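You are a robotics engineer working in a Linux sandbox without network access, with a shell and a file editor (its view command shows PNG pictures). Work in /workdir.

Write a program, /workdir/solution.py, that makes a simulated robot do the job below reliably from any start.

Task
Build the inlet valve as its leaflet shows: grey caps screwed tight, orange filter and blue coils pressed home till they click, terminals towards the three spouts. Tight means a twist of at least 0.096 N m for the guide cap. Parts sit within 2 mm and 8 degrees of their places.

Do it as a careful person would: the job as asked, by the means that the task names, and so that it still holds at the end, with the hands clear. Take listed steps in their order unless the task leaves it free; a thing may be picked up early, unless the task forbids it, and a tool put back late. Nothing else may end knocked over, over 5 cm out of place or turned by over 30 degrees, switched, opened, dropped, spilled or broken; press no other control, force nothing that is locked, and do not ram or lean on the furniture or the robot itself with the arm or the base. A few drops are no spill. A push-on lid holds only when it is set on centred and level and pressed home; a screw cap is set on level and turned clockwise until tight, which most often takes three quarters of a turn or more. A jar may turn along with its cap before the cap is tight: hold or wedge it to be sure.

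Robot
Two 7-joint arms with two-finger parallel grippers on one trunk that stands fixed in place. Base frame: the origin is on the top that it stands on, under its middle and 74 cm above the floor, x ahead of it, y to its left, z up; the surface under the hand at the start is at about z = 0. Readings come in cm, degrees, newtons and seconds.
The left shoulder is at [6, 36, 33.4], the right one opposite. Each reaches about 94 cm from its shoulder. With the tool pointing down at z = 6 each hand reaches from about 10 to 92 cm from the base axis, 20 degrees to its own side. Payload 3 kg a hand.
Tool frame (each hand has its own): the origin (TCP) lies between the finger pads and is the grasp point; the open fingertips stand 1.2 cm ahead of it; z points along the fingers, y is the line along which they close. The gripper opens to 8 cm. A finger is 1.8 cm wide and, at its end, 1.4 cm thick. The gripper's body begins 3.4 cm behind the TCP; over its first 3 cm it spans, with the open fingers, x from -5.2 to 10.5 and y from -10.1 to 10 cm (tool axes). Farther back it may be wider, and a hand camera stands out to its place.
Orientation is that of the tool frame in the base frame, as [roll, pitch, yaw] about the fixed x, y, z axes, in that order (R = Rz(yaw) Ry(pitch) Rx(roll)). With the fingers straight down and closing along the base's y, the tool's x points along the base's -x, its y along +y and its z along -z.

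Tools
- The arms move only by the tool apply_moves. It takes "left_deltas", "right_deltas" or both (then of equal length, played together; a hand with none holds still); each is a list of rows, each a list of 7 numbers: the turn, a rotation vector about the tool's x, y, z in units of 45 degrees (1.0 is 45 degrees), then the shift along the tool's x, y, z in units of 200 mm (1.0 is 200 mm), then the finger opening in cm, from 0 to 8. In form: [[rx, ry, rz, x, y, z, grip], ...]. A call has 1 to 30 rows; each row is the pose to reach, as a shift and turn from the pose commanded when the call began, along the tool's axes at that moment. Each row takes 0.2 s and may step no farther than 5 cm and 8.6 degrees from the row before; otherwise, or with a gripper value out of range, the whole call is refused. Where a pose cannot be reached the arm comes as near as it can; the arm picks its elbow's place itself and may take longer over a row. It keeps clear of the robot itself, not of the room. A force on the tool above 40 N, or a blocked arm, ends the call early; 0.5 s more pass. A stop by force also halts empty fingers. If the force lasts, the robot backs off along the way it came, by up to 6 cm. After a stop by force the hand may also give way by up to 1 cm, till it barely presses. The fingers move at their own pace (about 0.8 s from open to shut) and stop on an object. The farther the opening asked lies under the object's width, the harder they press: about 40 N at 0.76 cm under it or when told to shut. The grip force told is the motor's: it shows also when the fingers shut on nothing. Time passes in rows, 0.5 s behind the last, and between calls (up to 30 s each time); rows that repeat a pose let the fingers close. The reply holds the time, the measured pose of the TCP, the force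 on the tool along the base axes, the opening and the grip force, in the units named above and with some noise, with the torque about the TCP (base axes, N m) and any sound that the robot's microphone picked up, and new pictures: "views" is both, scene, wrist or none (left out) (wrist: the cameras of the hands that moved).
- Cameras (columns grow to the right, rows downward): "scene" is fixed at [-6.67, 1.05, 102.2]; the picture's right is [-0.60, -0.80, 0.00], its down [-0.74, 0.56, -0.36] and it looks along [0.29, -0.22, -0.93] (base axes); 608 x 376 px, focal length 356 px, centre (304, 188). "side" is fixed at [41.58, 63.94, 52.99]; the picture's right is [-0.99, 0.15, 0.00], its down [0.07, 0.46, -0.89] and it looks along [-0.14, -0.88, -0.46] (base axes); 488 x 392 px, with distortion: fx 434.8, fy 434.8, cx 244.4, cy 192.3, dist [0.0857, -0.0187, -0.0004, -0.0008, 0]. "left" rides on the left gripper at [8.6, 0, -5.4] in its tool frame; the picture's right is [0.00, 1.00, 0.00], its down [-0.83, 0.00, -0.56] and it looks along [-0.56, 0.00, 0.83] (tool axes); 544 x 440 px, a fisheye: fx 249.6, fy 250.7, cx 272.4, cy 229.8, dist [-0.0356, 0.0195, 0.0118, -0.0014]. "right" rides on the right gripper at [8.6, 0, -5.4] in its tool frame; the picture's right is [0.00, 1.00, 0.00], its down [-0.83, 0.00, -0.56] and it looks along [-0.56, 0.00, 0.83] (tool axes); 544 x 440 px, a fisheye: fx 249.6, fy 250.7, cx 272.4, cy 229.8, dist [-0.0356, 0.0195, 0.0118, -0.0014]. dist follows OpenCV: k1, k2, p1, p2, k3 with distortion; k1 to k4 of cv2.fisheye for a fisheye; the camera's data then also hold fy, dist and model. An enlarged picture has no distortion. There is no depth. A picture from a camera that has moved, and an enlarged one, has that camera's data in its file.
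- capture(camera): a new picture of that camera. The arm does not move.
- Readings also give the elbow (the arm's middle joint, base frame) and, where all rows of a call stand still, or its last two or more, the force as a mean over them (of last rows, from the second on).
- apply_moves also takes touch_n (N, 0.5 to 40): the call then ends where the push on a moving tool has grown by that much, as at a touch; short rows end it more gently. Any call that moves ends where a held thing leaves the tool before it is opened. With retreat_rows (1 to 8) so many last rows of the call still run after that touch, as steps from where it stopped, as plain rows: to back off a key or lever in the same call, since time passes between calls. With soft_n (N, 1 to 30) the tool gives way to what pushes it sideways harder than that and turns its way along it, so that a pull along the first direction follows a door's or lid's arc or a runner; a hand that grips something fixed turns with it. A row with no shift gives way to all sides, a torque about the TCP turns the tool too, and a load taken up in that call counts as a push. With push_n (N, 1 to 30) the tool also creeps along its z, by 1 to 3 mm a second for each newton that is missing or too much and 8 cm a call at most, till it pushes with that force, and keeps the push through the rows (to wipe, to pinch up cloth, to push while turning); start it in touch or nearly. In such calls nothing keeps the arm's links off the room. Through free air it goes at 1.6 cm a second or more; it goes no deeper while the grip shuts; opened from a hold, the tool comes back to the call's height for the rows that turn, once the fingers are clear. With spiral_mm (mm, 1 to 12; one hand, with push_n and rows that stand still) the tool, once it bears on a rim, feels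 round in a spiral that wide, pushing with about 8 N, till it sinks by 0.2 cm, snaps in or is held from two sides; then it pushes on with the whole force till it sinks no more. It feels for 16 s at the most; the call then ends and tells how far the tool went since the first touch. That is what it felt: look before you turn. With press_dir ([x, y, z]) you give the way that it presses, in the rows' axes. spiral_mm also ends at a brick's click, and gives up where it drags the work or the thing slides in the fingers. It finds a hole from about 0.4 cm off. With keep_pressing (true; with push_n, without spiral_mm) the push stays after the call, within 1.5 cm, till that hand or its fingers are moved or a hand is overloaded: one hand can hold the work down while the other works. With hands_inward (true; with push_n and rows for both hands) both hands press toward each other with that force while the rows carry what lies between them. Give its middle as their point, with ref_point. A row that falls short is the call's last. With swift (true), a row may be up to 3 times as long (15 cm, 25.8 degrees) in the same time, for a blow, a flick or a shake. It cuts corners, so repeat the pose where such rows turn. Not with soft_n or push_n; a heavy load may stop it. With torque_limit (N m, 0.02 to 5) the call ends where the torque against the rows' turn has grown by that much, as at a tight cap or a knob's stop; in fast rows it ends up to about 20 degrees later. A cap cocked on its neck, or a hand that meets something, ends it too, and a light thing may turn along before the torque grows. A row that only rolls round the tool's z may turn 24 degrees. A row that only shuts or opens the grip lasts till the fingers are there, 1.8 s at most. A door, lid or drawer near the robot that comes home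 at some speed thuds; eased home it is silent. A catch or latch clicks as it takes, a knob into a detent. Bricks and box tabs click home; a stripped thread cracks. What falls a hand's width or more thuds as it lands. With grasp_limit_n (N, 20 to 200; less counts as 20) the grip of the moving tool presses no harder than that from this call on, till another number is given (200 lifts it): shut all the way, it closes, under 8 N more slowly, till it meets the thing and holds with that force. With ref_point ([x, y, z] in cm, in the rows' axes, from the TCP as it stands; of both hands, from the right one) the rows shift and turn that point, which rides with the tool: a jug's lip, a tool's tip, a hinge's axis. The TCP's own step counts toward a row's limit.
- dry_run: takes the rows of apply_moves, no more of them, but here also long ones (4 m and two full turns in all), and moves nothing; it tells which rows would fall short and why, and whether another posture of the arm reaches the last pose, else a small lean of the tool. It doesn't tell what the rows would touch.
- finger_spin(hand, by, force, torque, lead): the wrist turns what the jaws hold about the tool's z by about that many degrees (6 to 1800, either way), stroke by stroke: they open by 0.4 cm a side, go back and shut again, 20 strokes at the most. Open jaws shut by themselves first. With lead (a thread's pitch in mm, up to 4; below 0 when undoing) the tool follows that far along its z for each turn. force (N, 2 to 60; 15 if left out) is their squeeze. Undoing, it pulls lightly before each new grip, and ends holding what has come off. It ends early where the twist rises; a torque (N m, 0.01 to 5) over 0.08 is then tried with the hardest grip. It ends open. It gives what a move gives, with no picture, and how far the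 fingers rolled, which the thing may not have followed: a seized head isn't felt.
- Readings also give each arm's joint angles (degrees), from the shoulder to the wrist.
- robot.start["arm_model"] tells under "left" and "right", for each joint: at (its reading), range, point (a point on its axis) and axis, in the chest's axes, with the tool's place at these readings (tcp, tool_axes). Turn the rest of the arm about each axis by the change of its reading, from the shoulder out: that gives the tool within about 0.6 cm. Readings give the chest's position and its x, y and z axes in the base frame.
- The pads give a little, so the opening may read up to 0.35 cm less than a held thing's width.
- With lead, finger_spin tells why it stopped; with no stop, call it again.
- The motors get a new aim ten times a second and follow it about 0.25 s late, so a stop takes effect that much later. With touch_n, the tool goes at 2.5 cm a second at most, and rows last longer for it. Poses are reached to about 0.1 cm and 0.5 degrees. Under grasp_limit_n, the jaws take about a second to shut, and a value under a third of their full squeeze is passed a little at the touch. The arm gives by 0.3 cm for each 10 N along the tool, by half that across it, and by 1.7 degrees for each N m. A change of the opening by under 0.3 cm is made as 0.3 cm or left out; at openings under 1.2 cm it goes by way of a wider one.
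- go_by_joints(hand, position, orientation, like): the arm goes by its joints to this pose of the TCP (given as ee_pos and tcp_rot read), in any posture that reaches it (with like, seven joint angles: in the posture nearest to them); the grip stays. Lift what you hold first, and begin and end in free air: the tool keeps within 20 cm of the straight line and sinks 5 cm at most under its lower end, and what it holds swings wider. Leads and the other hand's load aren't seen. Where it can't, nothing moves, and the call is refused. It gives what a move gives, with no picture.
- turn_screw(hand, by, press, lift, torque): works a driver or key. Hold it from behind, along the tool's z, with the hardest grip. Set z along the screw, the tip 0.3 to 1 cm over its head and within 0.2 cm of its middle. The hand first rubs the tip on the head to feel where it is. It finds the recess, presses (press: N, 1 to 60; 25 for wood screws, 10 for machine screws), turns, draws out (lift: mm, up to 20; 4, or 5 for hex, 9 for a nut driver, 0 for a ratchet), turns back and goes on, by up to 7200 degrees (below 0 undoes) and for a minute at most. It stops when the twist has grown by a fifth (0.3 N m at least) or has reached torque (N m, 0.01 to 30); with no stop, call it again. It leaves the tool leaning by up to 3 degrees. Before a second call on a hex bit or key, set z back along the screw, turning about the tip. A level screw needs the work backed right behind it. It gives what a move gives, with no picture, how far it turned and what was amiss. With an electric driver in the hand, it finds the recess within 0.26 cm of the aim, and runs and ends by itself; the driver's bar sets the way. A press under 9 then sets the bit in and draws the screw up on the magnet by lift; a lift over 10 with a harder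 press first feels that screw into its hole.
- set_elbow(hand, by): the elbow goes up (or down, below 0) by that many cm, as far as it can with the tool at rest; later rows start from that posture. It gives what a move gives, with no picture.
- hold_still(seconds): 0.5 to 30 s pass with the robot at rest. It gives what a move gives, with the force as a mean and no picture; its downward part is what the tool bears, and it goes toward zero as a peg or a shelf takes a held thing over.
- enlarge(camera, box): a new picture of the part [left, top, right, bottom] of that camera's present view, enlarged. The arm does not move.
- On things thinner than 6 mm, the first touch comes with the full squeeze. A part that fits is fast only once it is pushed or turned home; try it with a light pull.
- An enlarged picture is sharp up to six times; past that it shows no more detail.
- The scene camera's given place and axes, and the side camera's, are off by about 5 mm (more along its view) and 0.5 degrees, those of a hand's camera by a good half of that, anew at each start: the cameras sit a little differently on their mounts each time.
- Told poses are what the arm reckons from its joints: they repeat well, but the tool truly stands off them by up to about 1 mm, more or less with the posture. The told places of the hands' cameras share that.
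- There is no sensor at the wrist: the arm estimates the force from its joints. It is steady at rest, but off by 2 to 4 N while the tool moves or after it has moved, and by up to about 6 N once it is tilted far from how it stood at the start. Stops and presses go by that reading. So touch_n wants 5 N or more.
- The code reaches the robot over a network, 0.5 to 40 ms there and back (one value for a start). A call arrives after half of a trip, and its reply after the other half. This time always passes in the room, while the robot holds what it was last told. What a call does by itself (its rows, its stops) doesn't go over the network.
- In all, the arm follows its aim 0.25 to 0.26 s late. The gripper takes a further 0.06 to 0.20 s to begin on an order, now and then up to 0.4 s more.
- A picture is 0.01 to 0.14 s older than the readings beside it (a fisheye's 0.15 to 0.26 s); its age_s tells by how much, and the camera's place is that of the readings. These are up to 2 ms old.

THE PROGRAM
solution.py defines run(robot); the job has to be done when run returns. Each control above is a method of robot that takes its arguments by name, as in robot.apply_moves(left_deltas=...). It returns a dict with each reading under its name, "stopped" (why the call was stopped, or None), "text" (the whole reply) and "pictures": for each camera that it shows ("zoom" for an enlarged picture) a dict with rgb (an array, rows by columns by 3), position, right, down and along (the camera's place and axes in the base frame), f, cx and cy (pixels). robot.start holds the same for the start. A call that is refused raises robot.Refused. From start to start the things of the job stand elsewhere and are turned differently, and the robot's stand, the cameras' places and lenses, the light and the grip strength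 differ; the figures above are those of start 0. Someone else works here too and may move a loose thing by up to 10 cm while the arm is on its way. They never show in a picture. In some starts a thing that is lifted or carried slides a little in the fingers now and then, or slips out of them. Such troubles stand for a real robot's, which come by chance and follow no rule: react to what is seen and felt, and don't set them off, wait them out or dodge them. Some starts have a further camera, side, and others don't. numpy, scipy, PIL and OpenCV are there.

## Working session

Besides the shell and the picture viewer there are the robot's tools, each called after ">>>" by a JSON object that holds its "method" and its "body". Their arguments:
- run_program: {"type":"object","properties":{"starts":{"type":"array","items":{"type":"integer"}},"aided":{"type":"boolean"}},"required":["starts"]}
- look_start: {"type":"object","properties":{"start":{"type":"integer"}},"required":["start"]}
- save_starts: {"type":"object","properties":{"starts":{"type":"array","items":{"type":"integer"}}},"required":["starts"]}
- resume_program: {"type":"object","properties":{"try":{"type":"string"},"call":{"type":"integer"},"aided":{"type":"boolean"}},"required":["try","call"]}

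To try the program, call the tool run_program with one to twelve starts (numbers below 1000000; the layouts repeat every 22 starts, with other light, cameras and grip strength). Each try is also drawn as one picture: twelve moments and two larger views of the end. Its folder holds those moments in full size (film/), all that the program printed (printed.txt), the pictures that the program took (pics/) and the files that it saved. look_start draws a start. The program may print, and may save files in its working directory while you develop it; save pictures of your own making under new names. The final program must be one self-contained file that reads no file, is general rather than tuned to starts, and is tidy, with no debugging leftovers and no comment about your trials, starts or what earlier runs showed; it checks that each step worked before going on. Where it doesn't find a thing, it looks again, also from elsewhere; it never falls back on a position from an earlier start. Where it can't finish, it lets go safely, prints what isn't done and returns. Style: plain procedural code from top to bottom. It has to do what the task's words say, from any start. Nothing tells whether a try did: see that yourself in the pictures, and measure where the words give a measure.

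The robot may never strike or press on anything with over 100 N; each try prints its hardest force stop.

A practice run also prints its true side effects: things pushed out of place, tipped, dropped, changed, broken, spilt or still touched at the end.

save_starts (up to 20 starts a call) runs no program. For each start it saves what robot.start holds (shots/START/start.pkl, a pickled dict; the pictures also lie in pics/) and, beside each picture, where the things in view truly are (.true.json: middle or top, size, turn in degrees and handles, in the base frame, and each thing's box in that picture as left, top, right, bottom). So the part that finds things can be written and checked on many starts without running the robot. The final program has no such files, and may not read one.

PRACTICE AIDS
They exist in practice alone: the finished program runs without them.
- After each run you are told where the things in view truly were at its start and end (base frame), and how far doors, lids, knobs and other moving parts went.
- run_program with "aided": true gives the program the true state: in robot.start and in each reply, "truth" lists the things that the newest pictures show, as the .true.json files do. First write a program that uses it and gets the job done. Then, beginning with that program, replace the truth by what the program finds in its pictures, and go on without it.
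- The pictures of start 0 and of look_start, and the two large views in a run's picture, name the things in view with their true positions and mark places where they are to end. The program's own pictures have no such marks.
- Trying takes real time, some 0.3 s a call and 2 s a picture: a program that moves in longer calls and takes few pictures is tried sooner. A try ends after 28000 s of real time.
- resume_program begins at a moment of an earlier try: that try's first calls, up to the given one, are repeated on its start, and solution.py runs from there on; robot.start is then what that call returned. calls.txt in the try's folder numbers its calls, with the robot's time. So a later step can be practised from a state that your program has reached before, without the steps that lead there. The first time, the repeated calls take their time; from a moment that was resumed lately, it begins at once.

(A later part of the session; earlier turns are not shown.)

```bash
cd /workdir; cat src/e_survey.py src/f_plan.py
```

```text
# ---------------------------------------------------------------- taking stock of the bench

COUNTS = {"valve": 1, "rack": 1, "coil": 3, "filter": 1, "cap": 3, "diaphragm": 3, "plunger": 3}
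CLUES = {"valve": LIGHT, "rack": WOOD, "coil": BLUE, "filter": ORANGE, "cap": GREY, "diaphragm": GREY, "plunger": PLAIN}
RACK_HOLES = ((-4.2, 0, 0.3), (0, 0, 0.3), (4.2, 0, 0.3))
GOOD_MATCH = 0.6
ON_BENCH = (0.5, 0.5, 0.01, 0.1, 0.1, 8)
POSTS = ((34, 10), (29, -14), (34, -38), (29, -62))
OTHER_POSTS = ((24, -50), (40, -26), (24, -2), (38, 22))
OUTLOOKS = ((54, -48, 0), (54, -18, 0), (54, 12, 0), (34, 30, 90))  # x, y and yaw of a tool that looks back aslant


def all_of(kind):
    return [thing for thing in things if thing["kind"] == kind]


def forget(thing):
    things[:] = [known for known in things if known is not thing]


def map_grid(step, height=0.0):
    xs, ys = (np.arange(0, count, step) for count in MAP_CELLS[:2])
    return MAP_CORNER + np.stack(np.meshgrid(xs, ys, [height], indexing="ij"), -1)[:, :, 0]


def likely_places(view, kind):
    """The places where a picture shows a blob of the thing's colour and size with some bench around it."""
    grid, size = map_grid(0.4, HALVES[kind].min()), RADII[kind] / 0.4
    places = pixels(view, grid)
    clue, top = (sample(colour_map(view, colour), places) for colour in (CLUES[kind], BENCH))
    blob = cv2.GaussianBlur(clue, (0, 0), size / 4) - cv2.GaussianBlur(clue, (0, 0), size)
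    peaks = (blob == ndimage.maximum_filter(blob, int(size) + 1)) & (blob > 0.2)
    return grid[peaks & (cv2.GaussianBlur(top, (0, 0), 1.3 * size) > 0.15)]


def find(kind, views):
    """Adds the best matches in these pictures to the things known, as many as are missing."""
    if len(all_of(kind)) >= COUNTS[kind]:
        return
    matches = [(*search(view, kind, place, 0.5 * RADII[kind] + 0.3), view)
               for view in views for place in likely_places(view, kind)
               if not any(norm(middle(thing) - place) < HALVES[thing["kind"]].min() + 0.6 for thing in things
                          if thing["kind"] != "valve")]
    for score, frame, view in sorted(matches, key=lambda match: -match[0]):
        thing = dict(kind=kind, pose=frame, floor=0.0)
        if score > GOOD_MATCH and len(all_of(kind)) < COUNTS[kind] and not any(
                norm(middle(thing) - middle(known)) < 1.5 for known in things):
            fit([view], thing, ON_BENCH, widths=(0.3, 0.2, 0.1))
            things.append(thing)


def clear_map():
    """Begins the map anew: whatever has not been seen is taken to be in the way."""
    bench["heights"] = np.where(distances(SHAPES["stand"], map_grid(1)).min(-1) < 6, 0, TALLEST)
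    bench["bare"] = np.zeros(MAP_CELLS[:2], bool)


def draw_map(views):
    """Carves the room above the bench by the rays that reach it, and sets the walls where the bench ends."""
    grid, heights = map_grid(1), bench["heights"]
    for view in views:
        bare = cv2.morphologyEx((colour_map(view, BENCH) > 0.7).astype(np.uint8), cv2.MORPH_OPEN, np.ones((3, 3)))
        _, labels, stats, _ = cv2.connectedComponentsWithStats(bare, connectivity=4)
        bare = bare * (stats[:, cv2.CC_STAT_AREA] > 600)[labels]
        bench["bare"] |= sample(cv2.erode(bare, np.ones((3, 3))), pixels(view, grid)) > 0
        for thing in things:
            hull = cv2.convexHull(pixels(view, carry(thing["pose"], HULLS[thing["kind"]])).round().astype(np.int32))
            cv2.fillConvexPoly(bare, hull, 1)
            cv2.polylines(bare, [hull], True, 1, 9)
        passed = cv2.erode(cv2.dilate(bare, np.ones((5, 5))), np.ones((9, 9)))
        for height in range(TALLEST):
            heights[(sample(passed, pixels(view, grid + height * Z)) > 0) & (heights > height)] = height
    bench["distance"] = ndimage.distance_transform_edt(heights[..., None] <= np.arange(MAP_CELLS[2])) - 0.5
    arms = np.vstack([balls_at(hand, posture)[0] for hand in HANDS for posture in (joints_of(hand), PARKED)])
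    bench["side wall"] = grid[0, bench["bare"].sum(0) > 10, 1].min(initial=arms[:, 1].min() - 5)
    bench["far wall"] = grid[bench["bare"].sum(1) > 10, 0, 0].max(initial=arms[:, 0].max() + 8)


def attempted(step, *arguments):
    """The result of a step, which is tried again after a trouble; None if it keeps failing."""
    for _ in range(3):
        try:
            return step(*arguments)
        except Trouble as trouble:
            print(trouble)
    return None


def look_from(frames):
    """Takes a hand to one of these poses, the earlier the better, and maps what it sees; None if it can't."""
    post = cheapest([dict(cost=number // 2, hand=hand, way=[frame])
                     for hand in usable or HANDS for number, frame in enumerate(frames)],
                    lambda act: add_way(act, [(0, act["way"])]))
    if post is None:
        return None
    travel(post["hand"], post["posture"])
    bench["views"].append(wide_view(post["hand"]))
    draw_map(bench["views"][-1:])
    return post["hand"]


def scan(posts):
    """Looks straight down at the bench from over these places, and returns the enlarged pictures."""
    attitudes = [pointing_down(yaw, -CAMERA_SLANT) for yaw in (0, 180, 90, 270)]
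    views = []
    for x, y in posts:
        if y > bench["side wall"] - 6:
            y = max(y, bench["side wall"] + 17)
            hand = attempted(look_from, [pose((x, y, 42) - carry(attitude, CAMERA)) @ attitude for attitude in attitudes])
            if hand:
                views += [close_view(hand, np.array([x + ahead, y, 0.0]), 16) for ahead in (-12, 12)]
    return views


def calibrate(hand):
    """Finds how a camera sits on its hand by turning the wrist over the valve, or else over the rack."""
    options = [dict(cost=(HOVER - height) / 4 + 6 * (thing["kind"] == "rack"), hand=hand, thing=thing,
                    way=[pose(thing["pose"][:3, 3] + height * Z) @ pointing_down(yaw) @ pose(-back * X) for back in (0, 7, 0)])
               for thing in all_of("valve") + all_of("rack") for height in HOVERS for yaw in range(0, 360, 30)]
    post = cheapest(options, lambda act: add_way(act, [(0, act["way"])]))
    if post is None:
        return False
    thing, views = post["thing"], []
    rolls = sorted((-165, -45, 75), key=lambda roll: -abs(roll - post["posture"][6]))
    for roll in rolls:
        travel(hand, np.append(post["posture"][:6], roll))
        if hand not in bench_tint:
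            wide_view(hand)
        views.append(close_view(hand, middle(thing), 8.5))
    travel(hand, post["posture"])
    move(hand, post["way"][1])
    views.append(close_view(hand, middle(thing), 8.5))
    return fit(views, thing, (0.7, 0.7, 0.02, 0.1, 0.1, 2), widths=(0.7, 0.5, 0.3, 0.2, 0.12, 0.07, 0.04, 0.03),
               camera_leeways=(0.3,) * 6) > 0.4


def take_stock():
    """Finds the valve, the rack and the parts, maps what else is there, and calibrates the cameras."""
    bench["views"], views = [], []
    clear_map()
    draw_map([])
    for posts in (POSTS, OTHER_POSTS):
        if not (all_of("valve") and all_of("rack")):
            views += scan(posts)
            find("valve", bench["views"])
            find("rack", bench["views"])
    if not (all_of("valve") and all_of("rack")):
        raise Trouble("the valve or the plungers' rack is not to be seen")
    draw_map(bench["views"])
    for x, y, yaw in OUTLOOKS:
        y = max(y, bench["side wall"] + 15)
        attempted(look_from, [pose((x - back, y, 40)) @ pointing_down(yaw) for back in (0, 2, 4, 6, 8)])
    usable.extend([hand for hand in sorted(HANDS, key=change_cost) if attempted(calibrate, hand)])
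    rack = all_of("rack")[0]
    fit([min(views, key=lambda view: norm(pixels(view, middle(rack)) - view["rgb"].shape[0] / 2))], rack, ON_BENCH,
        widths=(0.5, 0.3, 0.2, 0.1))
    things.extend(dict(kind="plunger", pose=rack["pose"] @ pose(hole), floor=hole[2]) for hole in RACK_HOLES)
    for kind in COUNTS:
        find(kind, views)
    clear_map()
    draw_map(bench["views"])


def look_for(kind):
    """Looks for the parts of a kind that are missing: around where one was last, then all over the bench."""
    for posts in ([bench.pop("last seen", middle(all_of("valve")[0]))[:2]], POSTS, OTHER_POSTS):
        if len(all_of(kind)) < COUNTS[kind]:
            views = scan(posts)
            for missing in COUNTS:
                find(missing, views)
            draw_map(bench["views"])
    if len(all_of(kind)) < COUNTS[kind]:
        raise Trouble(f"a {kind} is nowhere to be seen")


# ---------------------------------------------------------------- where the parts belong

# For each kind, in the leaflet's order: the height of its foot when it is home, how far above that it begins
# to enter and how far above it it comes to rest, the push in N that snaps it in, and how it may be turned.
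ANY_YAW = range(0, 360, 15)
FITS = {"filter": dict(foot=3.1, entry=1.4, rest=0.7, push=20, yaws=(90, 270)),
        "diaphragm": dict(foot=3.15, entry=0.45, rest=0, push=0, yaws=ANY_YAW),
        "plunger": dict(foot=3.6, entry=0.85, rest=0, push=0, yaws=ANY_YAW),
        "cap": dict(foot=2.9, entry=2.7, rest=0.3, push=0, yaws=ANY_YAW),
        "coil": dict(foot=4.7, entry=2.85, rest=0.5, push=30, yaws=(180,))}
PLACES = [("filter", INLET, 0.0)] + [(kind, 0.0, y) for kind in list(FITS)[1:] for y in sorted(SEATS, key=abs)]


def home_of(place, yaw=None):
    kind, x, y = place
    yaw = FITS[kind]["yaws"][0] if yaw is None else yaw
    return all_of("valve")[0]["pose"] @ pose((x, y, FITS[kind]["foot"])) @ turn(Z, yaw)


def part_at(place):
    return next((thing for thing in things if thing.get("place") == place), None)


def loose(kind):
    return [thing for thing in all_of(kind) if "place" not in thing]


def next_place():
    return next((place for place in PLACES if not part_at(place)), None)


def when_due(kind, planner, *arguments):
    """Makes a plan with the valve as it will stand when the turn of a kind of part has come."""
    count, due = len(things), list(FITS)[:list(FITS).index(kind) + 1]
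    if kind != next_place()[0]:
        things.extend([dict(kind=place[0], pose=home_of(place)) for place in PLACES if place[0] in due and not part_at(place)])
    plan = planner(*arguments)
    del things[count:]
    return plan


# ---------------------------------------------------------------- choosing how to take a part and where to put it

# A hold: its place on the part, the line along which the fingers close (None for any), the width between
# them, how far it lies ahead of the TCP, how far it extends to the sides, how far askew the fingers may
# come, and a handicap. With a handicap under 1 the part can be fitted. The cap's last hold pinches the
# edge of its skirt as it lies.
HOLDS = {"filter": [((0, 0, 2.45), Y, 0.4, 0.5, 0.5, 0, 0), ((0, 0, 2.45), X, 1.5, 0.5, 0, 0, 0.9),
                    ((0, 0, 1.4), None, 2.4, 0.5, 0, 0, 1)],
         "diaphragm": [((0, 0, 1.0), None, 1.2, 0.9, 0, 0, 0), ((0, 0, 0.15), None, 2.4, 0.6, 0, 0, 2)],
         "plunger": [((0, 0, 2.1), None, 0.7, 0.5, 0.5, 45, 0)],
         "cap": [((0, 0, 3.25), None, 1.15, 0.5, 0.8, 45, 0), ((0, 0, 0.6), None, 3.58, 0.6, 0.3, 0, 2),
                 ((-1.5, 0, 0.6), Z, 1.2, 0.9, 0.5, 30, 2)],
         "coil": [((0, 0, 1.9), Y, 3.24, 0.6, 0.8, 15, 0), ((0.25, 0, 2.2), X, 3.3, 0.97, 0.8, 15, 3)]}
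STEADY_TILT = {"filter": 22, "diaphragm": 45, "plunger": 8, "cap": 47, "coil": 25}  # from which it rights itself
LYING_TILT = {"filter": 79, "diaphragm": 121, "plunger": 90, "cap": 110.5, "coil": 90}
LYING_COST = 10  # of a part that has to be taken once more to stand it up
PICK_LEANS = (0, 10, -10, 20, -20, 30, -30, -40, -50)
STRETCHED = list(product((0, 10, 15, 20, 25, 30, 35, -20, -40, -50),
                         ((0, 0), (1, 0), (-1, 0), (1, 0.65), (-1, -0.65)), ((0, 0), (1, 0), (-1, 0), (0, 20), (0, -20))))
FLAT = ("filter", "coil")
PUT_LEANS = range(-65, 40, 5)
STROKE = 90  # by how much the wrist turns a cap at a time
RELEASE = 0.6  # by how much the fingers open to let go
fitting_costs = {}  # for each place and hold, what it costs the building hand to get there


def lowest_point(frame, opening):
    return (hand_model(round(opening, 1))[1] @ frame[2, :3]).min() + frame[2, 3]


def turn_onto(first, second):
    """The least turn that takes one direction to another."""
    return turn(unit(np.cross(first, second)), angle_between(first, second))


def line_of(part, hold, yaw):
    """The line across a hold along which fingers close that have their camera about towards yaw."""
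    across, axes, wanted = HOLDS[part["kind"]][hold][1], part["pose"][:3, :3], pointing_down(yaw)[:3, 1]
    if across is None and abs(axes[2, 2]) > 0.9:
        return wanted
    line = unit(np.cross(axes[:, 2], Z)) if across is None else axes @ across
    return line if dot(line, wanted) > 0 else -line


def grasp_of(part, hold, yaw, skew=0, lean=0, edge=(0, 0), side=(0, 0)):
    """How the fingers would close on one of a part's holds, clear of the bench; None if they can't.

    Fingers that come askew or rolled turn the part into line as they close. With an edge they take the hold
    near its end and with the edge of the pads. With a side they open wide and draw it in, or come rolled.
    """
    spot, _, width, depth, extent, _, handicap = HOLDS[part["kind"]][hold]
    line = line_of(part, hold, yaw)
    ahead = unit(np.cross(Z, line))
    centre = pose(carry(part["pose"], spot) + edge[0] * extent * ahead * (part["kind"] in FLAT or tilt_of(part) > 45))
    goal = centre @ pointing_down(heading(ahead) + skew, lean) @ turn(X, side[1]) @ pose((edge[1], 0, -depth))
    span = width + angle_between(line, goal[:3, 1]) / 22
    aside = side[0] * (6.9 - span) / 2
    back = max(0, 0.2 - lowest_point(goal, span + 1)) / -goal[2, 2]
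    if depth + back > 1.15 or abs(line[2]) > 0.4:
        return None
    gripped = centre @ turn_onto(line, goal[:3, 1]) @ inv(centre) @ part["pose"]
    return dict(part=part, kind=part["kind"], hold=hold, manner=(yaw, skew, lean, edge, side), width=width,
                goal=goal @ pose((0, aside, -back)), inside=inv(goal @ pose(-back * Z)) @ gripped,
                span=span + 2 * abs(aside), fits=handicap < 1 and lean == skew == 0 and tilt_of(part) < 15,
                cost=handicap + abs(lean) / 20 + span - width + abs(skew) / 12 + norm(edge) * 2 + abs(aside) + abs(side[1]) / 8)


def grasps(part, stretched=False):
    """The ways to take a part; the stretched ones are for a part in a corner."""
    for hold, (_, across, _, _, _, most_skew, _) in enumerate(HOLDS[part["kind"]]):
        yaw = heading(np.cross(Z, line_of(part, hold, 0)))
        skews = range(-40, 41, 10) if stretched else range(-most_skew, most_skew + 1, 15)
        turns = product((yaw, yaw + 180), skews)
        if across is None and abs(part["pose"][2, 2]) > 0.9:
            turns = product(range(0, 360, 10 if stretched else 15), [0])
        for (yaw, skew), manner in product(turns, STRETCHED if stretched else [(lean,) for lean in PICK_LEANS]):
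            grasp = grasp_of(part, hold, yaw, skew, *manner)
            if grasp and hand_gap(grasp["goal"], grasp["span"] + 0.6, []) > 0.1:
                yield grasp


def add_room(act):
    """Chooses how wide to open for a grasp, and tells the cost of a tight way in."""
    kind, goal, others = act["kind"], act["goal"], [thing for thing in things if thing is not act["part"]]
    gripped = dict(kind=kind, pose=goal @ act["inside"])
    if gap_between(*hand_model(round(act["width"] + 0.3, 1)), goal, gripped) < 0.05 or (act["span"] > act["width"] + 0.2 and any(
            gap_between(SHAPES[kind], HULLS[kind], gripped["pose"], thing) < 0 for thing in others)):
        return np.inf
    least = np.inf
    for slack in (0.8, 0.5, 0.3):
        opening = min(8.0, act["span"] + 2 * slack)
        gap = min(hand_gap(goal, opening, others), gap_between(*hand_model(round(opening, 1)), goal, act["part"]) + 0.05)
        cost = 8 * max(0, 0.6 - min(gap, slack)) if gap > 0.1 else np.inf
        if cost < least:
            least, act["opening"] = cost, opening
        if gap > slack - 0.3 or gap < -0.6:
            break
    return least


def plan_fitting(hand, grip, place, obstacles):
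    """The act that takes a part, held so, to its place."""
    def add_gap(act):
        gap = hand_gap(act["goal"], grip["width"] + RELEASE, obstacles)
        return 2 * max(0, 0.5 - gap) if gap > 0.05 else np.inf

    homes = [home_of(place, yaw) for yaw in FITS[place[0]]["yaws"]]
    return cheapest([dict(cost=0, hand=hand, home=home, goal=home @ inv(grip["inside"]), target=home[:3, 3],
                          after=[home @ turn(Z, -STROKE) @ inv(grip["inside"])] * (place[0] == "cap"))
                     for home in homes], add_gap, add_sighting)


def plan_direct(parts, place):
    """The best grasp of one of these parts with which the building hand can fit it at once."""
    def add_fitting(act):
        key = place, act["hold"], len(FITS[act["kind"]]["yaws"]) == 1 and act["inside"][0, 0] > 0
        if key not in fitting_costs:
            fitting = plan_fitting(act["hand"], act, place, all_of("valve"))
            fitting_costs[key] = fitting["cost"] / 2 if fitting else np.inf
        return fitting_costs[key]

    return cheapest([dict(grasp, hand=usable[0]) for part in parts for grasp in grasps(part) if grasp["fits"]],
                    add_fitting, add_room, add_descent)


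def put_downs(grip):
    """The best ways to stand a part up that is held so, or else to lay it down: cost and tool pose."""
    kind, choices = grip["kind"], []
    for lean in PUT_LEANS:
        frame = resting(kind, pose(axes=(pointing_down(0, lean) @ grip["inside"])[:3, :3]), (0, 0))
        tilt, goal = angle_between(frame[:3, 2], Z), frame @ inv(grip["inside"])
        if lowest_point(goal, grip["width"]) > 0.15:
            lying = LYING_COST + abs(tilt - LYING_TILT[kind]) / 10
            choices.append((abs(lean) / 40 + (tilt / 10 if tilt <= STEADY_TILT[kind] else lying), goal))
    return sorted(choices, key=lambda choice: choice[0])[:4]


def plan_fetch(parts, standing=False, stretched=False):
    """The best grasp, by either hand, with which to set one of these parts out anew, standing if that is asked."""
    def add_put_down(act):
        cost = min((cost for cost, _ in put_downs(act)), default=np.inf)
        return cost if cost < LYING_COST else np.inf if standing else cost + LYING_COST * act["part"].get("moves", 0)

    return cheapest([dict(grasp, hand=hand, fits=False, cost=grasp["cost"] + (hand != usable[0]))
                     for part in parts for grasp in grasps(part, stretched) for hand in usable],
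                    add_put_down, add_room, add_descent)


def free_spots():
    """Places on the bare bench, each with its cost, the roomiest near the valve first."""
    grid = map_grid(2)
    room = np.minimum(ndimage.distance_transform_edt(bench["bare"])[::2, ::2] + 4, free_space(grid + 4 * Z))
    for solids, frame in [(SHAPES["stand"], np.eye(4))] + [(SHAPES[thing["kind"]], thing["pose"]) for thing in things]:
        room = np.minimum(room, distances(solids, carry(inv(frame), grid + 0.5 * Z)).min(-1))
    cost = np.maximum(0, 10 - room) ** 2 / 10 + norm(grid - middle(all_of("valve")[0]), axis=-1) / 15
    cost[(room < 3.5) | ~ndimage.binary_erosion(bench["bare"], iterations=2)[::2, ::2]] = np.inf
    while np.isfinite(cost.min()):
        best = np.unravel_index(cost.argmin(), cost.shape)
        yield cost[best], tuple(grid[best])
        cost[norm(grid - grid[best], axis=-1) < 3] = np.inf


@lru_cache(maxsize=None)
def ease_at(hand, spot):
    """What it costs a hand to come straight down to a spot of the bench."""
    act = cheapest([dict(cost=0, hand=hand, goal=pose(spot + 2 * Z) @ pointing_down(yaw)) for yaw in range(0, 360, 90)],
                   add_descent)
    return act["cost"] if act else np.inf


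def settled(kind, frame):
    """The part as it will rest when it is let go in this pose and tips about its lowest point."""
    axis, hull = frame[:3, 2], carry(frame, HULLS[kind])
    pivot = pose(hull[hull[:, 2] < hull[:, 2].min() + 0.05].mean(0))
    attitude = turn_onto(axis, Z) @ pose(axes=frame[:3, :3])
    if angle_between(axis, Z) > STEADY_TILT[kind]:
        attitude = turn(Z, heading(axis)) @ turn(Y, LYING_TILT[kind])
    tipped = pivot @ turn_onto(axis, attitude[:3, 2]) @ inv(pivot) @ frame
    return dict(kind=kind, pose=resting(kind, attitude, carry(tipped, MIDDLES[kind])), floor=0.0)


def plan_put_down():
    """The act that sets the held part down where it can be taken well for its next step."""
    hand, kind, known = held["hand"], held["kind"], {}
    place = next(place for place in PLACES if place[0] == kind and not part_at(place))

    def add_ease(act):
        return min(ease_at(usable[0], act["spot"]), 20) / 2 + min(ease_at(hand, act["spot"]), 12) / 2

    def add_gap(act):
        gap = hand_gap(act["goal"], min(8, held["width"] + 2), things)
        return 2 * max(0, 1.5 - gap) if gap > 0.1 else np.inf

    def add_prospect(act):
        part = settled(kind, act["goal"] @ held["inside"])
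        upright = tilt_of(part) < 1
        key = act["spot"], upright, not (upright and FITS[kind]["yaws"] is ANY_YAW) and act["yaw"]
        if key not in known:
            known[key] = when_due(kind, plan_direct, [part], place) if upright else when_due(kind, plan_fetch, [part], True)
        return known[key]["cost"] / 3 if known[key] else np.inf

    leans = put_downs(held)
    acts = [dict(cost=cost + more, hand=hand, goal=pose(spot) @ turn(Z, yaw) @ goal, spot=spot, yaw=yaw)
            for cost, spot in islice(free_spots(), 80) for more, goal in leans for yaw in range(0, 360, 30)]
    return cheapest(acts, add_ease, add_gap, add_descent, add_prospect) or cheapest(acts, add_gap, add_descent)


def choose_builder():
    """Puts first the hand that gets at all of the valve most easily."""
    def hardest(hand):
        acts = [cheapest([dict(cost=0, hand=hand, target=home_of(place)[:3, 3],
                               goal=pose(home_of(place)[:3, 3] + 2.5 * Z) @ pointing_down(yaw))
                          for yaw in range(0, 360, 90)], add_sighting) for place in PLACES[:4]]
        return max(act["cost"] if act else np.inf for act in acts)

    costs = {hand: hardest(hand) for hand in usable}
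    if not np.isfinite(list(costs.values())).any():
        raise Trouble("neither hand can work at the valve")
    usable.sort(key=costs.get)
```

```bash
cd /workdir; cat src/g_work.py; cat dev/harness.py
```

```text
# ---------------------------------------------------------------- taking a part and setting it down

NEARBY = [(0, 0)] + [(0.3, yaw) for yaw in range(0, 360, 90)]


def look_at(hand, part):
    """Finds a loose part again from close by; one that is gone is forgotten."""
    kind, place = part["kind"], middle(part)
    view = close_view(hand, place, RADII[kind] + 2)
    if part["floor"]:
        score, part["pose"] = 1.0, best_fit(view, part, [turn(Z, yaw)[:3, 0] * far for far, yaw in NEARBY], ON_BENCH)[1]
    else:
        score, part["pose"] = search(view, kind, place, 1.5)
    share = fit([view], part, ON_BENCH if tilt_of(part) < 1 else (0.3, 0.3, 0.1, 4, 4, 8))
    if score < 0.5 or share < 0.4:
        forget(part)
        bench["last seen"] = place
        raise Trouble(f"a {kind} is no longer where it was")


def grips_part(hand, width):
    return 0.3 * width < now[hand + "_opening"] < width + 0.4 and now[hand + "_gripper_force"] > 1


def go_in(act):
    """Takes the hand along an act's way to the pose over its goal."""
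    unfinished.append(act["goal"])
    travel(act["hand"], act["posture"])
    for frame in act["way"][1:-1]:
        move(act["hand"], frame)


def withdraw(hand, height, back=Z):
    """Takes the hand back and up to a height, gently at first."""
    move(hand, pose(2 * back) @ tool(hand), pace=1.0, touch_n=15)
    if tool(hand)[2, 3] < height - 0.5:
        move(hand, pose(back * (height - tool(hand)[2, 3]) / back[2]) @ tool(hand))


def way_back(act):
    """The shift from an act's goal to the pose before it."""
    return act["way"][-2][:3, 3] - act["goal"][:3, 3]


def go_out(act):
    """Takes the hand back along the way by which it came."""
    withdraw(act["hand"], act["way"][-2][2, 3], unit(way_back(act)))
    for frame in act["way"][-3::-1]:
        move(act["hand"], frame)
    unfinished.pop()


def take(plan):
    """Goes to a part, looks at it and lifts it, unless it turns out to need another plan."""
    hand, part = plan["hand"], plan["part"]
    set_opening(hand, plan["opening"])
    go_in(plan)
    look_at(hand, part)
    grasp = grasp_of(part, plan["hold"], *plan["manner"])
    if (grasp is None or norm(spin_of(inv(plan["goal"]) @ grasp["goal"])) > 20
            or angle_between(grasp["inside"][:3, 2], plan["inside"][:3, 2]) > 20 or add_room(grasp) == np.inf):
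        return
    goal = grasp["goal"]
    if grasp["opening"] != plan["opening"]:
        set_opening(hand, grasp["opening"])
    move(hand, pose(way_back(plan)) @ goal)
    lower(hand, pose(3 * unit(way_back(plan))) @ goal)
    lower(hand, goal)
    set_opening(hand, 0.0, grasp_limit_n=20 if part["kind"] == "diaphragm" else 200)
    if not grips_part(hand, grasp["width"]):
        set_opening(hand, grasp["opening"])
        raise Trouble(f"the fingers did not close on the {part['kind']}")
    missed = (inv(tool(hand)) @ goal)[:3, 3] * (1, 0, 1)
    held.update(hand=hand, kind=part["kind"], width=grasp["width"], inside=pose(missed) @ grasp["inside"],
                fits=plan["fits"] and grasp["fits"], misses=0, moves=part.get("moves", 0) + 1)
    forget(part)
    go_out(plan)
    look_at_held()


def check_grip():
    hand, kind = held["hand"], held["kind"]
    if not grips_part(hand, held["width"]):
        bench["last seen"] = tool(hand)[:3, 3]
        held.clear()
        raise Trouble(f"the {kind} has left the fingers")


def look_at_held():
    """Sees whether the part is still in the fingers, and whether it has slid in them."""
    let_settle()
    check_grip()
    hand, kind = held["hand"], held["kind"]
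    frame = tool(hand)
    squashed = frame @ np.diag([1, now[hand + "_opening"] / held["width"] if kind == "diaphragm" else 1, 1, 1])
    part = dict(kind=kind, pose=squashed @ held["inside"])
    view = close_view(hand, middle(part), RADII[kind] + 0.8)
    across = unit(np.cross(frame[:3, 1], middle(part) - camera_of(view)[:3, 3]))
    share, seen = best_fit(view, part, [across * slide for slide in (0, 0.25, -0.25, 0.5, -0.5)],
                           (0.12, 0.03, 0.12, 0.5, 3, 0.5), axes=frame[:3, :3])
    seen = inv(squashed) @ seen
    slide = (carry(seen, MIDDLES[kind]) - carry(held["inside"], MIDDLES[kind])) * (1, 0, 1)
    swivel = spin_of(seen @ inv(held["inside"]))[1]
    if share > 0.4 and (abs(dot(frame[:3, :3] @ slide, across)) > 0.13 or abs(swivel) > 3):
        centre = pose(carry(held["inside"], MIDDLES[kind]))
        held["inside"] = pose(slide) @ centre @ turn(Y, swivel) @ inv(centre) @ held["inside"]


def ease_off(hand):
    """Takes back most of the push with which the hand bears on something; a pull would undo a catch."""
    push = now[hand + "_force"][2]
    if push > 10:
        back = steps_between(tool(hand), raised(tool(hand), 0.03 * (push - 7)), 0.3, 8)
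        command("apply_moves", **rows_for(hand, back))


def let_go():
    """Opens the fingers, and returns the part's kind and pose."""
    hand = held["hand"]
    part = dict(kind=held["kind"], pose=tool(hand) @ held["inside"])
    ease_off(hand)
    set_opening(hand, held["width"] + RELEASE)
    held.clear()
    return part


def set_down():
    """Stands the held part on a free spot of the bench."""
    act = plan_put_down()
    if act is None:
        raise Trouble(f"there is no room to set the {held['kind']} down")
    hand, goal = act["hand"], act["goal"]
    go_in(act)
    lower(hand, raised(goal, 2))
    look_at_held()
    glide(hand, raised(goal, -0.3), pace=0.15, touch_n=6)
    width, moves = held["width"], held["moves"]
    part = let_go()
    things.append(dict(settled(part["kind"], part["pose"]), moves=moves))
    set_opening(hand, min(8.0, max(width + 2, 2 * HALVES[part["kind"]][1] + 1)))
    move(hand, tool(hand) @ pose(-2 * Z), pace=1.0)
    go_out(act)


# ---------------------------------------------------------------- fitting a part

TWIST = 0.15  # in N m, at which a cap is taken to be tight; 0.096 is asked for
PITCH = 2  # of a cap's thread, in mm
LEAST_TURN, MOST_TURN = 270, 1080  # that a cap takes till it is tight


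def check_fitted(hand, part):
    """Looks whether a fitted part is in the pose that it should have; one that has snapped in is surely there."""
    kind, home, centre = part["kind"], part["pose"], middle(part)
    view = close_view(hand, centre, RADII[kind] + 1)
    share = fit([view], part, (0.08, 0.08, 0.3, 4, 4, 4), widths=(0.25, 0.15, 0.1, 0.06, 0.04, 0.03))
    off, sight = middle(part) - centre, unit(centre - camera_of(view)[:3, 3])
    if share < (0.55 if kind == "diaphragm" else 0.4) and not FITS[kind]["push"]:
        forget(part)
        raise Trouble(f"a {kind} is not at its place")
    if share > 0.55 and (norm(off - 0.6 * dot(off, sight) * sight) > 0.3 or norm(spin_of(inv(home) @ part["pose"])) > 7):
        del part["place"]
        raise Trouble(f"a {kind} does not sit right")
    part["pose"] = home


def seen_shift(hand, place):
    """How far from its reckoned position a place of the valve is seen to be; what belongs under it is checked."""
    kind, x, y = place
    under = part_at(({"plunger": "diaphragm", "cap": "plunger", "coil": "cap"}.get(kind), x, y))
    if kind in ("plunger", "cap") and not part_at(place):
        check_fitted(hand, under)
    guide = under if kind in ("plunger", "coil") else all_of("valve")[0]
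    reckoned, target = guide["pose"], home_of(place)[:3, 3]
    share = fit([close_view(hand, target, 2.8)], guide, (0.15, 0.15, 0.05, 0.1, 0.1, 0.1))
    shift, guide["pose"] = carry(guide["pose"] @ inv(reckoned), target) - target, reckoned
    if share < 0.3:
        raise Trouble(f"the place for the {kind} does not look as it should")
    return pose(shift)


def snapped():
    """Whether a catch was heard to take, and not to let go again."""
    sounds = " ".join(heard)
    return max(sounds.rfind("snap"), sounds.rfind("click")) > sounds.rfind("pop")


def press_home(hand, goal, kind):
    """Lowers the held part till it touches, feels for the hole if it is on the rim, pushes, and tells if it is in."""
    entry, rest, push = (FITS[kind][name] for name in ("entry", "rest", "push"))

    def left():
        return tool(hand)[2, 3] - goal[2, 3] - rest

    lower(hand, raised(goal, entry + 0.6))
    heard.clear()
    glide(hand, raised(goal, -0.3), pace=0.12, touch_n=6)
    for width in (3, 5):
        if left() > 0.22 and not snapped():
            stand(hand, 3, push_n=10, spiral_mm=width)
    if left() > 0.22 or not push:
        return left() <= 0.22
    for force in (push, 30):
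        if not snapped():
            stand(hand, 8, push_n=force)
    return snapped()


def stroke(hand, cap, way):
    """Gives a cap a part of a turn, clockwise if way is 1, and tells whether its twist has stopped the fingers."""
    start = tool(hand)
    reply = command("finger_spin", hand=hand, by=way * STROKE, force=60, torque=TWIST, lead=way * PITCH)
    cap["turned"] += way * abs(reply["fingers rolled"])
    set_opening(hand, max(now[hand + "_opening"], 1.8))
    move(hand, start)
    return "torque" in (reply["stopped"] or "") or "too hard" in (reply["stopped"] or "")


def tighten(hand, cap):
    """Turns a cap till it is tight, or till the arm needs another posture. One that jams at once is undone."""
    while not cap["tight"] and cap["turned"] < MOST_TURN:
        cap["tight"] = stroke(hand, cap, 1)
        if not glided(hand, joints_of(hand)[None], tool(hand), tool(hand) @ turn(Z, STROKE + 20))[1][0]:
            break
    if cap["tight"] and cap["turned"] < LEAST_TURN:
        for _ in range(LEAST_TURN // STROKE + 1):
            stroke(hand, cap, -1)
        del cap["place"]
        raise Trouble("the cap jams on its thread")
    if not cap["tight"] and cap["turned"] >= MOST_TURN:
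        del cap["place"]
        raise Trouble("the cap turns and does not get tight")


def return_to(cap):
    """Takes the fingers to a cap that is on its thread but not tight, and goes on turning it."""
    hand, grip = usable[0], grasp_of(cap, 0, 0)
    act = plan_fitting(hand, grip, cap["place"], [thing for thing in things if thing is not cap])
    if act is None:
        raise Trouble("there is no way to get at a cap")
    set_opening(hand, grip["width"] + 1.4)
    travel(hand, act["posture"])
    goal = seen_shift(hand, cap["place"]) @ act["goal"]
    move(hand, act["way"][1])
    lower(hand, raised(goal, 3))
    lower(hand, raised(goal, 0.2))
    tighten(hand, cap)
    withdraw(hand, act["way"][1][2, 3])


def insert(place):
    """Fits the held part at its place."""
    hand, kind = held["hand"], held["kind"]
    act = plan_fitting(hand, held, place, things)
    if act is None or held["misses"] > 1:
        held["fits"] = False
        return
    travel(hand, act["posture"])
    home, over = seen_shift(hand, place) @ act["home"], act["way"][1]
    move(hand, over)
    held["misses"] += 1
    lower(hand, raised(home @ inv(held["inside"]), FITS[kind]["entry"] + 1.2))
    look_at_held()
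    if not press_home(hand, home @ inv(held["inside"]), kind):
        raise Trouble(f"the {kind} does not go in")
    check_grip()
    let_go()
    part = dict(kind=kind, pose=home, floor=home[2, 3], place=place, turned=0, tight=kind != "cap")
    things.append(part)
    if kind == "cap":
        tighten(hand, part)
    withdraw(hand, over[2, 3])
    if FITS[kind]["push"] and not snapped():
        del part["place"]
        raise Trouble(f"the {kind} has come loose again")
    if kind != "cap":
        check_fitted(hand, part)
    part["pose"] = home_of(place) @ turn(Z, spin_of(inv(home_of(place)) @ home)[2])


# ---------------------------------------------------------------- the job

MOST_STEPS = 120
MOST_TROUBLES = 10


def endangered_parts():
    """The parts that the growing valve would put out of reach."""
    parts = [part for kind in FITS for part in loose(kind) if not part.get("safe")]
    for part in parts:
        part["safe"] = bool(when_due(part["kind"], plan_fetch, [part]))
    return [part for part in parts if not part["safe"]]


def plan_to_free(parts):
    """A grasp of one of these parts to set it out anew, or else of a part that is in the way of one."""
    around = [part for kind in FITS for part in loose(kind) if any(0 < norm(middle(part) - middle(one)) < 12 for one in parts)]
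    return plan_fetch(parts) or plan_fetch(parts, stretched=True) or plan_fetch(around)


def next_step(place):
    """Does the next thing that is needed to fill a place."""
    slack_caps = [cap for cap in all_of("cap") if "place" in cap and not cap["tight"]]
    if slack_caps:
        return_to(slack_caps[0])
        return
    if held:
        if held["fits"] and held["kind"] == place[0]:
            insert(place)
        else:
            set_down()
        return
    for kind in FITS:
        if len(all_of(kind)) < COUNTS[kind]:
            look_for(kind)
    due = [part for part in loose(place[0]) if part["floor"] > 2] or loose(place[0])
    plan = place == PLACES[0] and plan_to_free(endangered_parts()) or plan_direct(due, place) or plan_to_free(due)
    if plan is None:
        for part in due:
            forget(part)
        raise Trouble(f"there is no way to take a {place[0]}")
    take(plan)


def recover():
    """After a trouble: notes a part that has left the fingers, lets go of one that is fast, and lifts the hands."""
    command("hold_still", seconds=1)
    if held and not grips_part(held["hand"], held["width"]):
        bench["last seen"] = tool(held["hand"])[:3, 3]
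        held.clear()
    for hand in HANDS:
        for _ in range(2):
            if tool(hand)[2, 3] < HOVERS[-1] - 1:
                stopped = glide(hand, raised(tool(hand), HOVERS[-1] - tool(hand)[2, 3]), pace=1.0, touch_n=15)["stopped"]
                if stopped and held.get("hand") == hand:
                    part = let_go()
                    things.append(dict(part, floor=part["pose"][2, 3]))


def build():
    troubles = 0
    for _ in range(MOST_STEPS):
        place = next_place()
        if place is None or troubles > MOST_TROUBLES:
            return
        try:
            next_step(place)
        except Trouble as trouble:
            print(trouble)
            troubles += 1
            recover()


def finish():
    build()
    if held:
        set_down()
    for hand in HANDS:
        swing(hand, PARKED)


def run(given_robot):
    global robot
    robot = given_robot
    now.update(robot.start, settled=True)
    for hand in HANDS:
        asked[hand], mount[hand] = 8.0, np.eye(4)
        lenses[hand] = view_of(robot.start["pictures"][hand], hand)
    try:
        for hand in HANDS:
            rise(hand, 38)
        take_stock()
        choose_builder()
        finish()
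    except Trouble as trouble:
        print(trouble)
    missing = [place[0] for place in PLACES if not part_at(place)]
    print("Not fitted: " + ", ".join(missing) if missing else "The valve is built.")


# ================================================================ dev harness
import pickle, time, re, traceback, builtins
np.set_printoptions(precision=2, suppress=True, linewidth=200)
_log = open('log.txt', 'w'); _views = []; _calls = [0]; _t0 = time.time()
_KIND = {'valve diaphragm': 'diaphragm', 'valve plunger': 'plunger', 'guide cap': 'cap', 'valve coil': 'coil', 'inlet filter': 'filter'}
def L(*a): builtins.print(*a, file=_log, flush=True)
def print(*a): L('!!', *a); builtins.print(str(a[0])[:90])
def _truth(kind, at):
    c = [t for t in now.get('truth') or [] if _KIND.get(t['name']) == kind]
    if not c: return ''
    t = min(c, key=lambda t: norm(np.array(t['centre']) - at)); return f"TRUE {t['centre']} tilt {t['tilt']} yaw {t['yaw']}"
_command = command
def command(name, **k):
    _calls[0] += 1
    try: r = _command(name, **k)
    except Trouble as e: L(f'  #{_calls[0]} REFUSED', str(e)[:250], np.round(k.get('like', []))); raise
    h = k.get('hand') or k.get('camera') or next((h for h in HANDS if h + '_deltas' in k), None)
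    if name in ('apply_moves', 'go_by_joints', 'finger_spin'):
        o = {a: b for a, b in k.items() if not a.endswith('deltas') and a not in ('hand', 'position', 'orientation', 'like')}
        extra = [l.split('; the commanded')[0].replace('the force on the tool changed by as much as was asked', 'TOUCH') for l in r['text'].split('\n') if l.strip() and not re.match(r'(left_|right_|time|chest|stops so far|about the tool|Picture|picture|left joints|right joints)', l)]
        d = f"dq {np.abs(joints_of(h) - k['like']).max():.0f}" if 'like' in k else f"n{len(k[h + '_deltas'])}" if name == 'apply_moves' else ''
        L(f"  #{_calls[0]} {r['time_s']:.0f}s {name[:2]} {h[0]} {d} {o or ''} {tool(h)[:3, 3]} q{joints_of(h).round().astype(int)} F{r[h + '_force']} op {r[h + '_opening']} {r[h + '_gripper_force']}", *[e[:330] for e in extra])
    return r
_view_of = view_of
def view_of(p, hand):
    v = _view_of(p, hand); v['n'] = _calls[0]; return v
def _slim(v): return {k: x for k, x in v.items() if k in ('position','right','down','along','f','fy','cx','cy','dist','model','hand','told','tool','opening','n')}
_fit = fit
def fit(views, thing, leeways, **k):
    import sys; who = sys._getframe(2).f_code.co_name; p0 = thing['pose'].copy(); m0 = middle(thing)
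    if who == 'best_fit': return _fit(views, thing, leeways, **k)
    rec = dict(who=who, views=[_slim(v) for v in views], kind=thing['kind'], start=p0, things=[dict(t) for t in things if t is not thing], mount=dict(mount), tint=dict(bench_tint), truth=now.get('truth'), leeways=leeways, k=k)
    s = _fit(views, thing, leeways, **k); rec.update(end=thing['pose'].copy(), share=s); _views.append(rec)
    A = k.get('axes', np.eye(3))
    L(f" fit[{len(_views) - 1}] {who} {thing['kind']} share {s:.2f} at {middle(thing)} tilt {tilt_of(thing):.1f} moved {(middle(thing) - m0) @ A} {spin_of(thing['pose'] @ inv(p0)) @ A}", _truth(thing['kind'], middle(thing)) if who != 'find' else '')
    return s
_best_fit = best_fit
def best_fit(view, thing, shifts, leeways, **k):
    import sys; who = sys._getframe(1).f_code.co_name; p0 = thing['pose'].copy(); m0 = middle(thing)
    rec = dict(who=who, views=[_slim(view)], kind=thing['kind'], start=p0, things=[dict(t) for t in things if t is not thing], mount=dict(mount), tint=dict(bench_tint), truth=now.get('truth'), leeways=leeways, k=k, shifts=shifts)
    s, p = _best_fit(view, thing, shifts, leeways, **k); rec.update(end=p, share=s); _views.append(rec)
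    A = k.get('axes', np.eye(3)); t = dict(thing, pose=p)
    L(f" fit[{len(_views) - 1}] {who} {thing['kind']} share {s:.2f} at {middle(t)} tilt {tilt_of(t):.1f} moved {(middle(t) - m0) @ A} {spin_of(p @ inv(p0)) @ A}", _truth(thing['kind'], middle(t)))
    return s, p
_search = search
def search(view, kind, place, radius, floor=0.0):
    import sys; who = sys._getframe(2).f_code.co_name
    s, f = _search(view, kind, place, radius, floor)
    if who == 'look_at': L(f" search {who[:7]} {kind} {s:.2f} {carry(f, MIDDLES[kind])} off {norm((carry(f, MIDDLES[kind]) - place)[:2]):.2f} tilt {angle_between(f[:3, 2], Z):.0f}")
    return s, f
_take = take
def take(p):
    L(f"TAKE {p['kind']} {p['hand']} at {middle(p['part'])} hold {p['hold']} {p['manner'][1]} {p['manner'][3:]} lean {np.degrees(np.arcsin(-p['goal'][2, 0])):.0f} fits {p['fits']} cost {p['cost']:.1f} open {p['opening']:.1f} way {len(p['way'])} h{p['way'][-2][2, 3]:.0f} #{_calls[0]} real {time.time() - _t0:.0f}"); _take(p)
_plan_put_down = plan_put_down
def plan_put_down():
    a = _plan_put_down()
    if a: L(f"PUT {held['kind']} at {np.array(a['spot'])} lean {np.degrees(np.arcsin(-a['goal'][2, 0])):.0f} tilt {angle_between((a['goal'] @ held['inside'])[:3, 2], Z):.0f} cost {a['cost']:.1f} goal z {a['goal'][2, 3]:.2f} #{_calls[0]}")
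    return a
_insert = insert
def insert(place): L('INSERT', place, f'#{_calls[0]}'); _insert(place)
_press_home = press_home
def press_home(hand, goal, *a):
    L(' goal', goal[:3, 3]); r = _press_home(hand, goal, *a); L(' LEFT', held['kind'], tool(hand)[:3, 3] - goal[:3, 3], r); return r
_choose_builder = choose_builder
def choose_builder():
    _choose_builder(); L('BUILDER', usable, {h: (mount[h][:3, 3], spin_of(mount[h])) for h in HANDS}, bench['side wall'], bench['far wall'], len(things), f'real {time.time() - _t0:.0f}')
    pickle.dump((things, dict({k: v for k, v in bench.items() if k not in ('views', 'distance')}, real=1, usable=usable, views=[_slim(v) for v in bench['views']], mount=mount, tint=bench_tint)), open('stock.pkl', 'wb'))
_states = {}
_STATE = ('things', 'bench', 'mount', 'bench_tint', 'asked', 'held', 'usable', 'refused', 'fitting_costs', 'unfinished')
_next_step = next_step
def next_step(place):
    st = {k: globals()[k] for k in _STATE}; st['bench'] = {k: v for k, v in bench.items() if k not in ('views', 'distance')}
    _states[_calls[0]] = pickle.dumps(st); L(f'STEP #{_calls[0]}'); _next_step(place)
import resource
_cpu = {}
def _timed(name):
    f = globals()[name]
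    def g(*a, **k):
        t = time.process_time()
        try: return f(*a, **k)
        finally: _cpu[name] = _cpu.get(name, 0) + time.process_time() - t
    globals()[name] = g
for _n in ('take_stock', 'plan_put_down', 'plan_fetch', 'plan_direct', 'plan_fitting', 'route', 'fit', 'search', 'draw_map', 'command'): _timed(_n)
RESUME = None
_run = run
def _resume(r):
    global robot
    robot = r; folder, call = RESUME
    states, lens = pickle.load(open(f'/workdir/runs/{folder}/states.pkl', 'rb'))
    for k, v in pickle.loads(states[call]).items(): globals()[k].extend(v) if isinstance(v, list) else globals()[k].update(v)
    lenses.update(lens); now.update(r.start, settled=False); _calls[0] = call; bench['views'] = []; draw_map([])
    finish()
def run(r):
    try: _resume(r) if RESUME else _run(r)
    except Exception: L(traceback.format_exc()); builtins.print(traceback.format_exc()[-300:])
    pickle.dump((_states, lenses), open('states.pkl', 'wb')); pickle.dump(_views, open('fits.pkl', 'wb')); L(f"END {now['time_s']:.0f}s real {time.time() - _t0:.0f} cpu {time.process_time():.0f} rss {resource.getrusage(0).ru_maxrss >> 10}", {k: round(v) for k, v in _cpu.items()})
```

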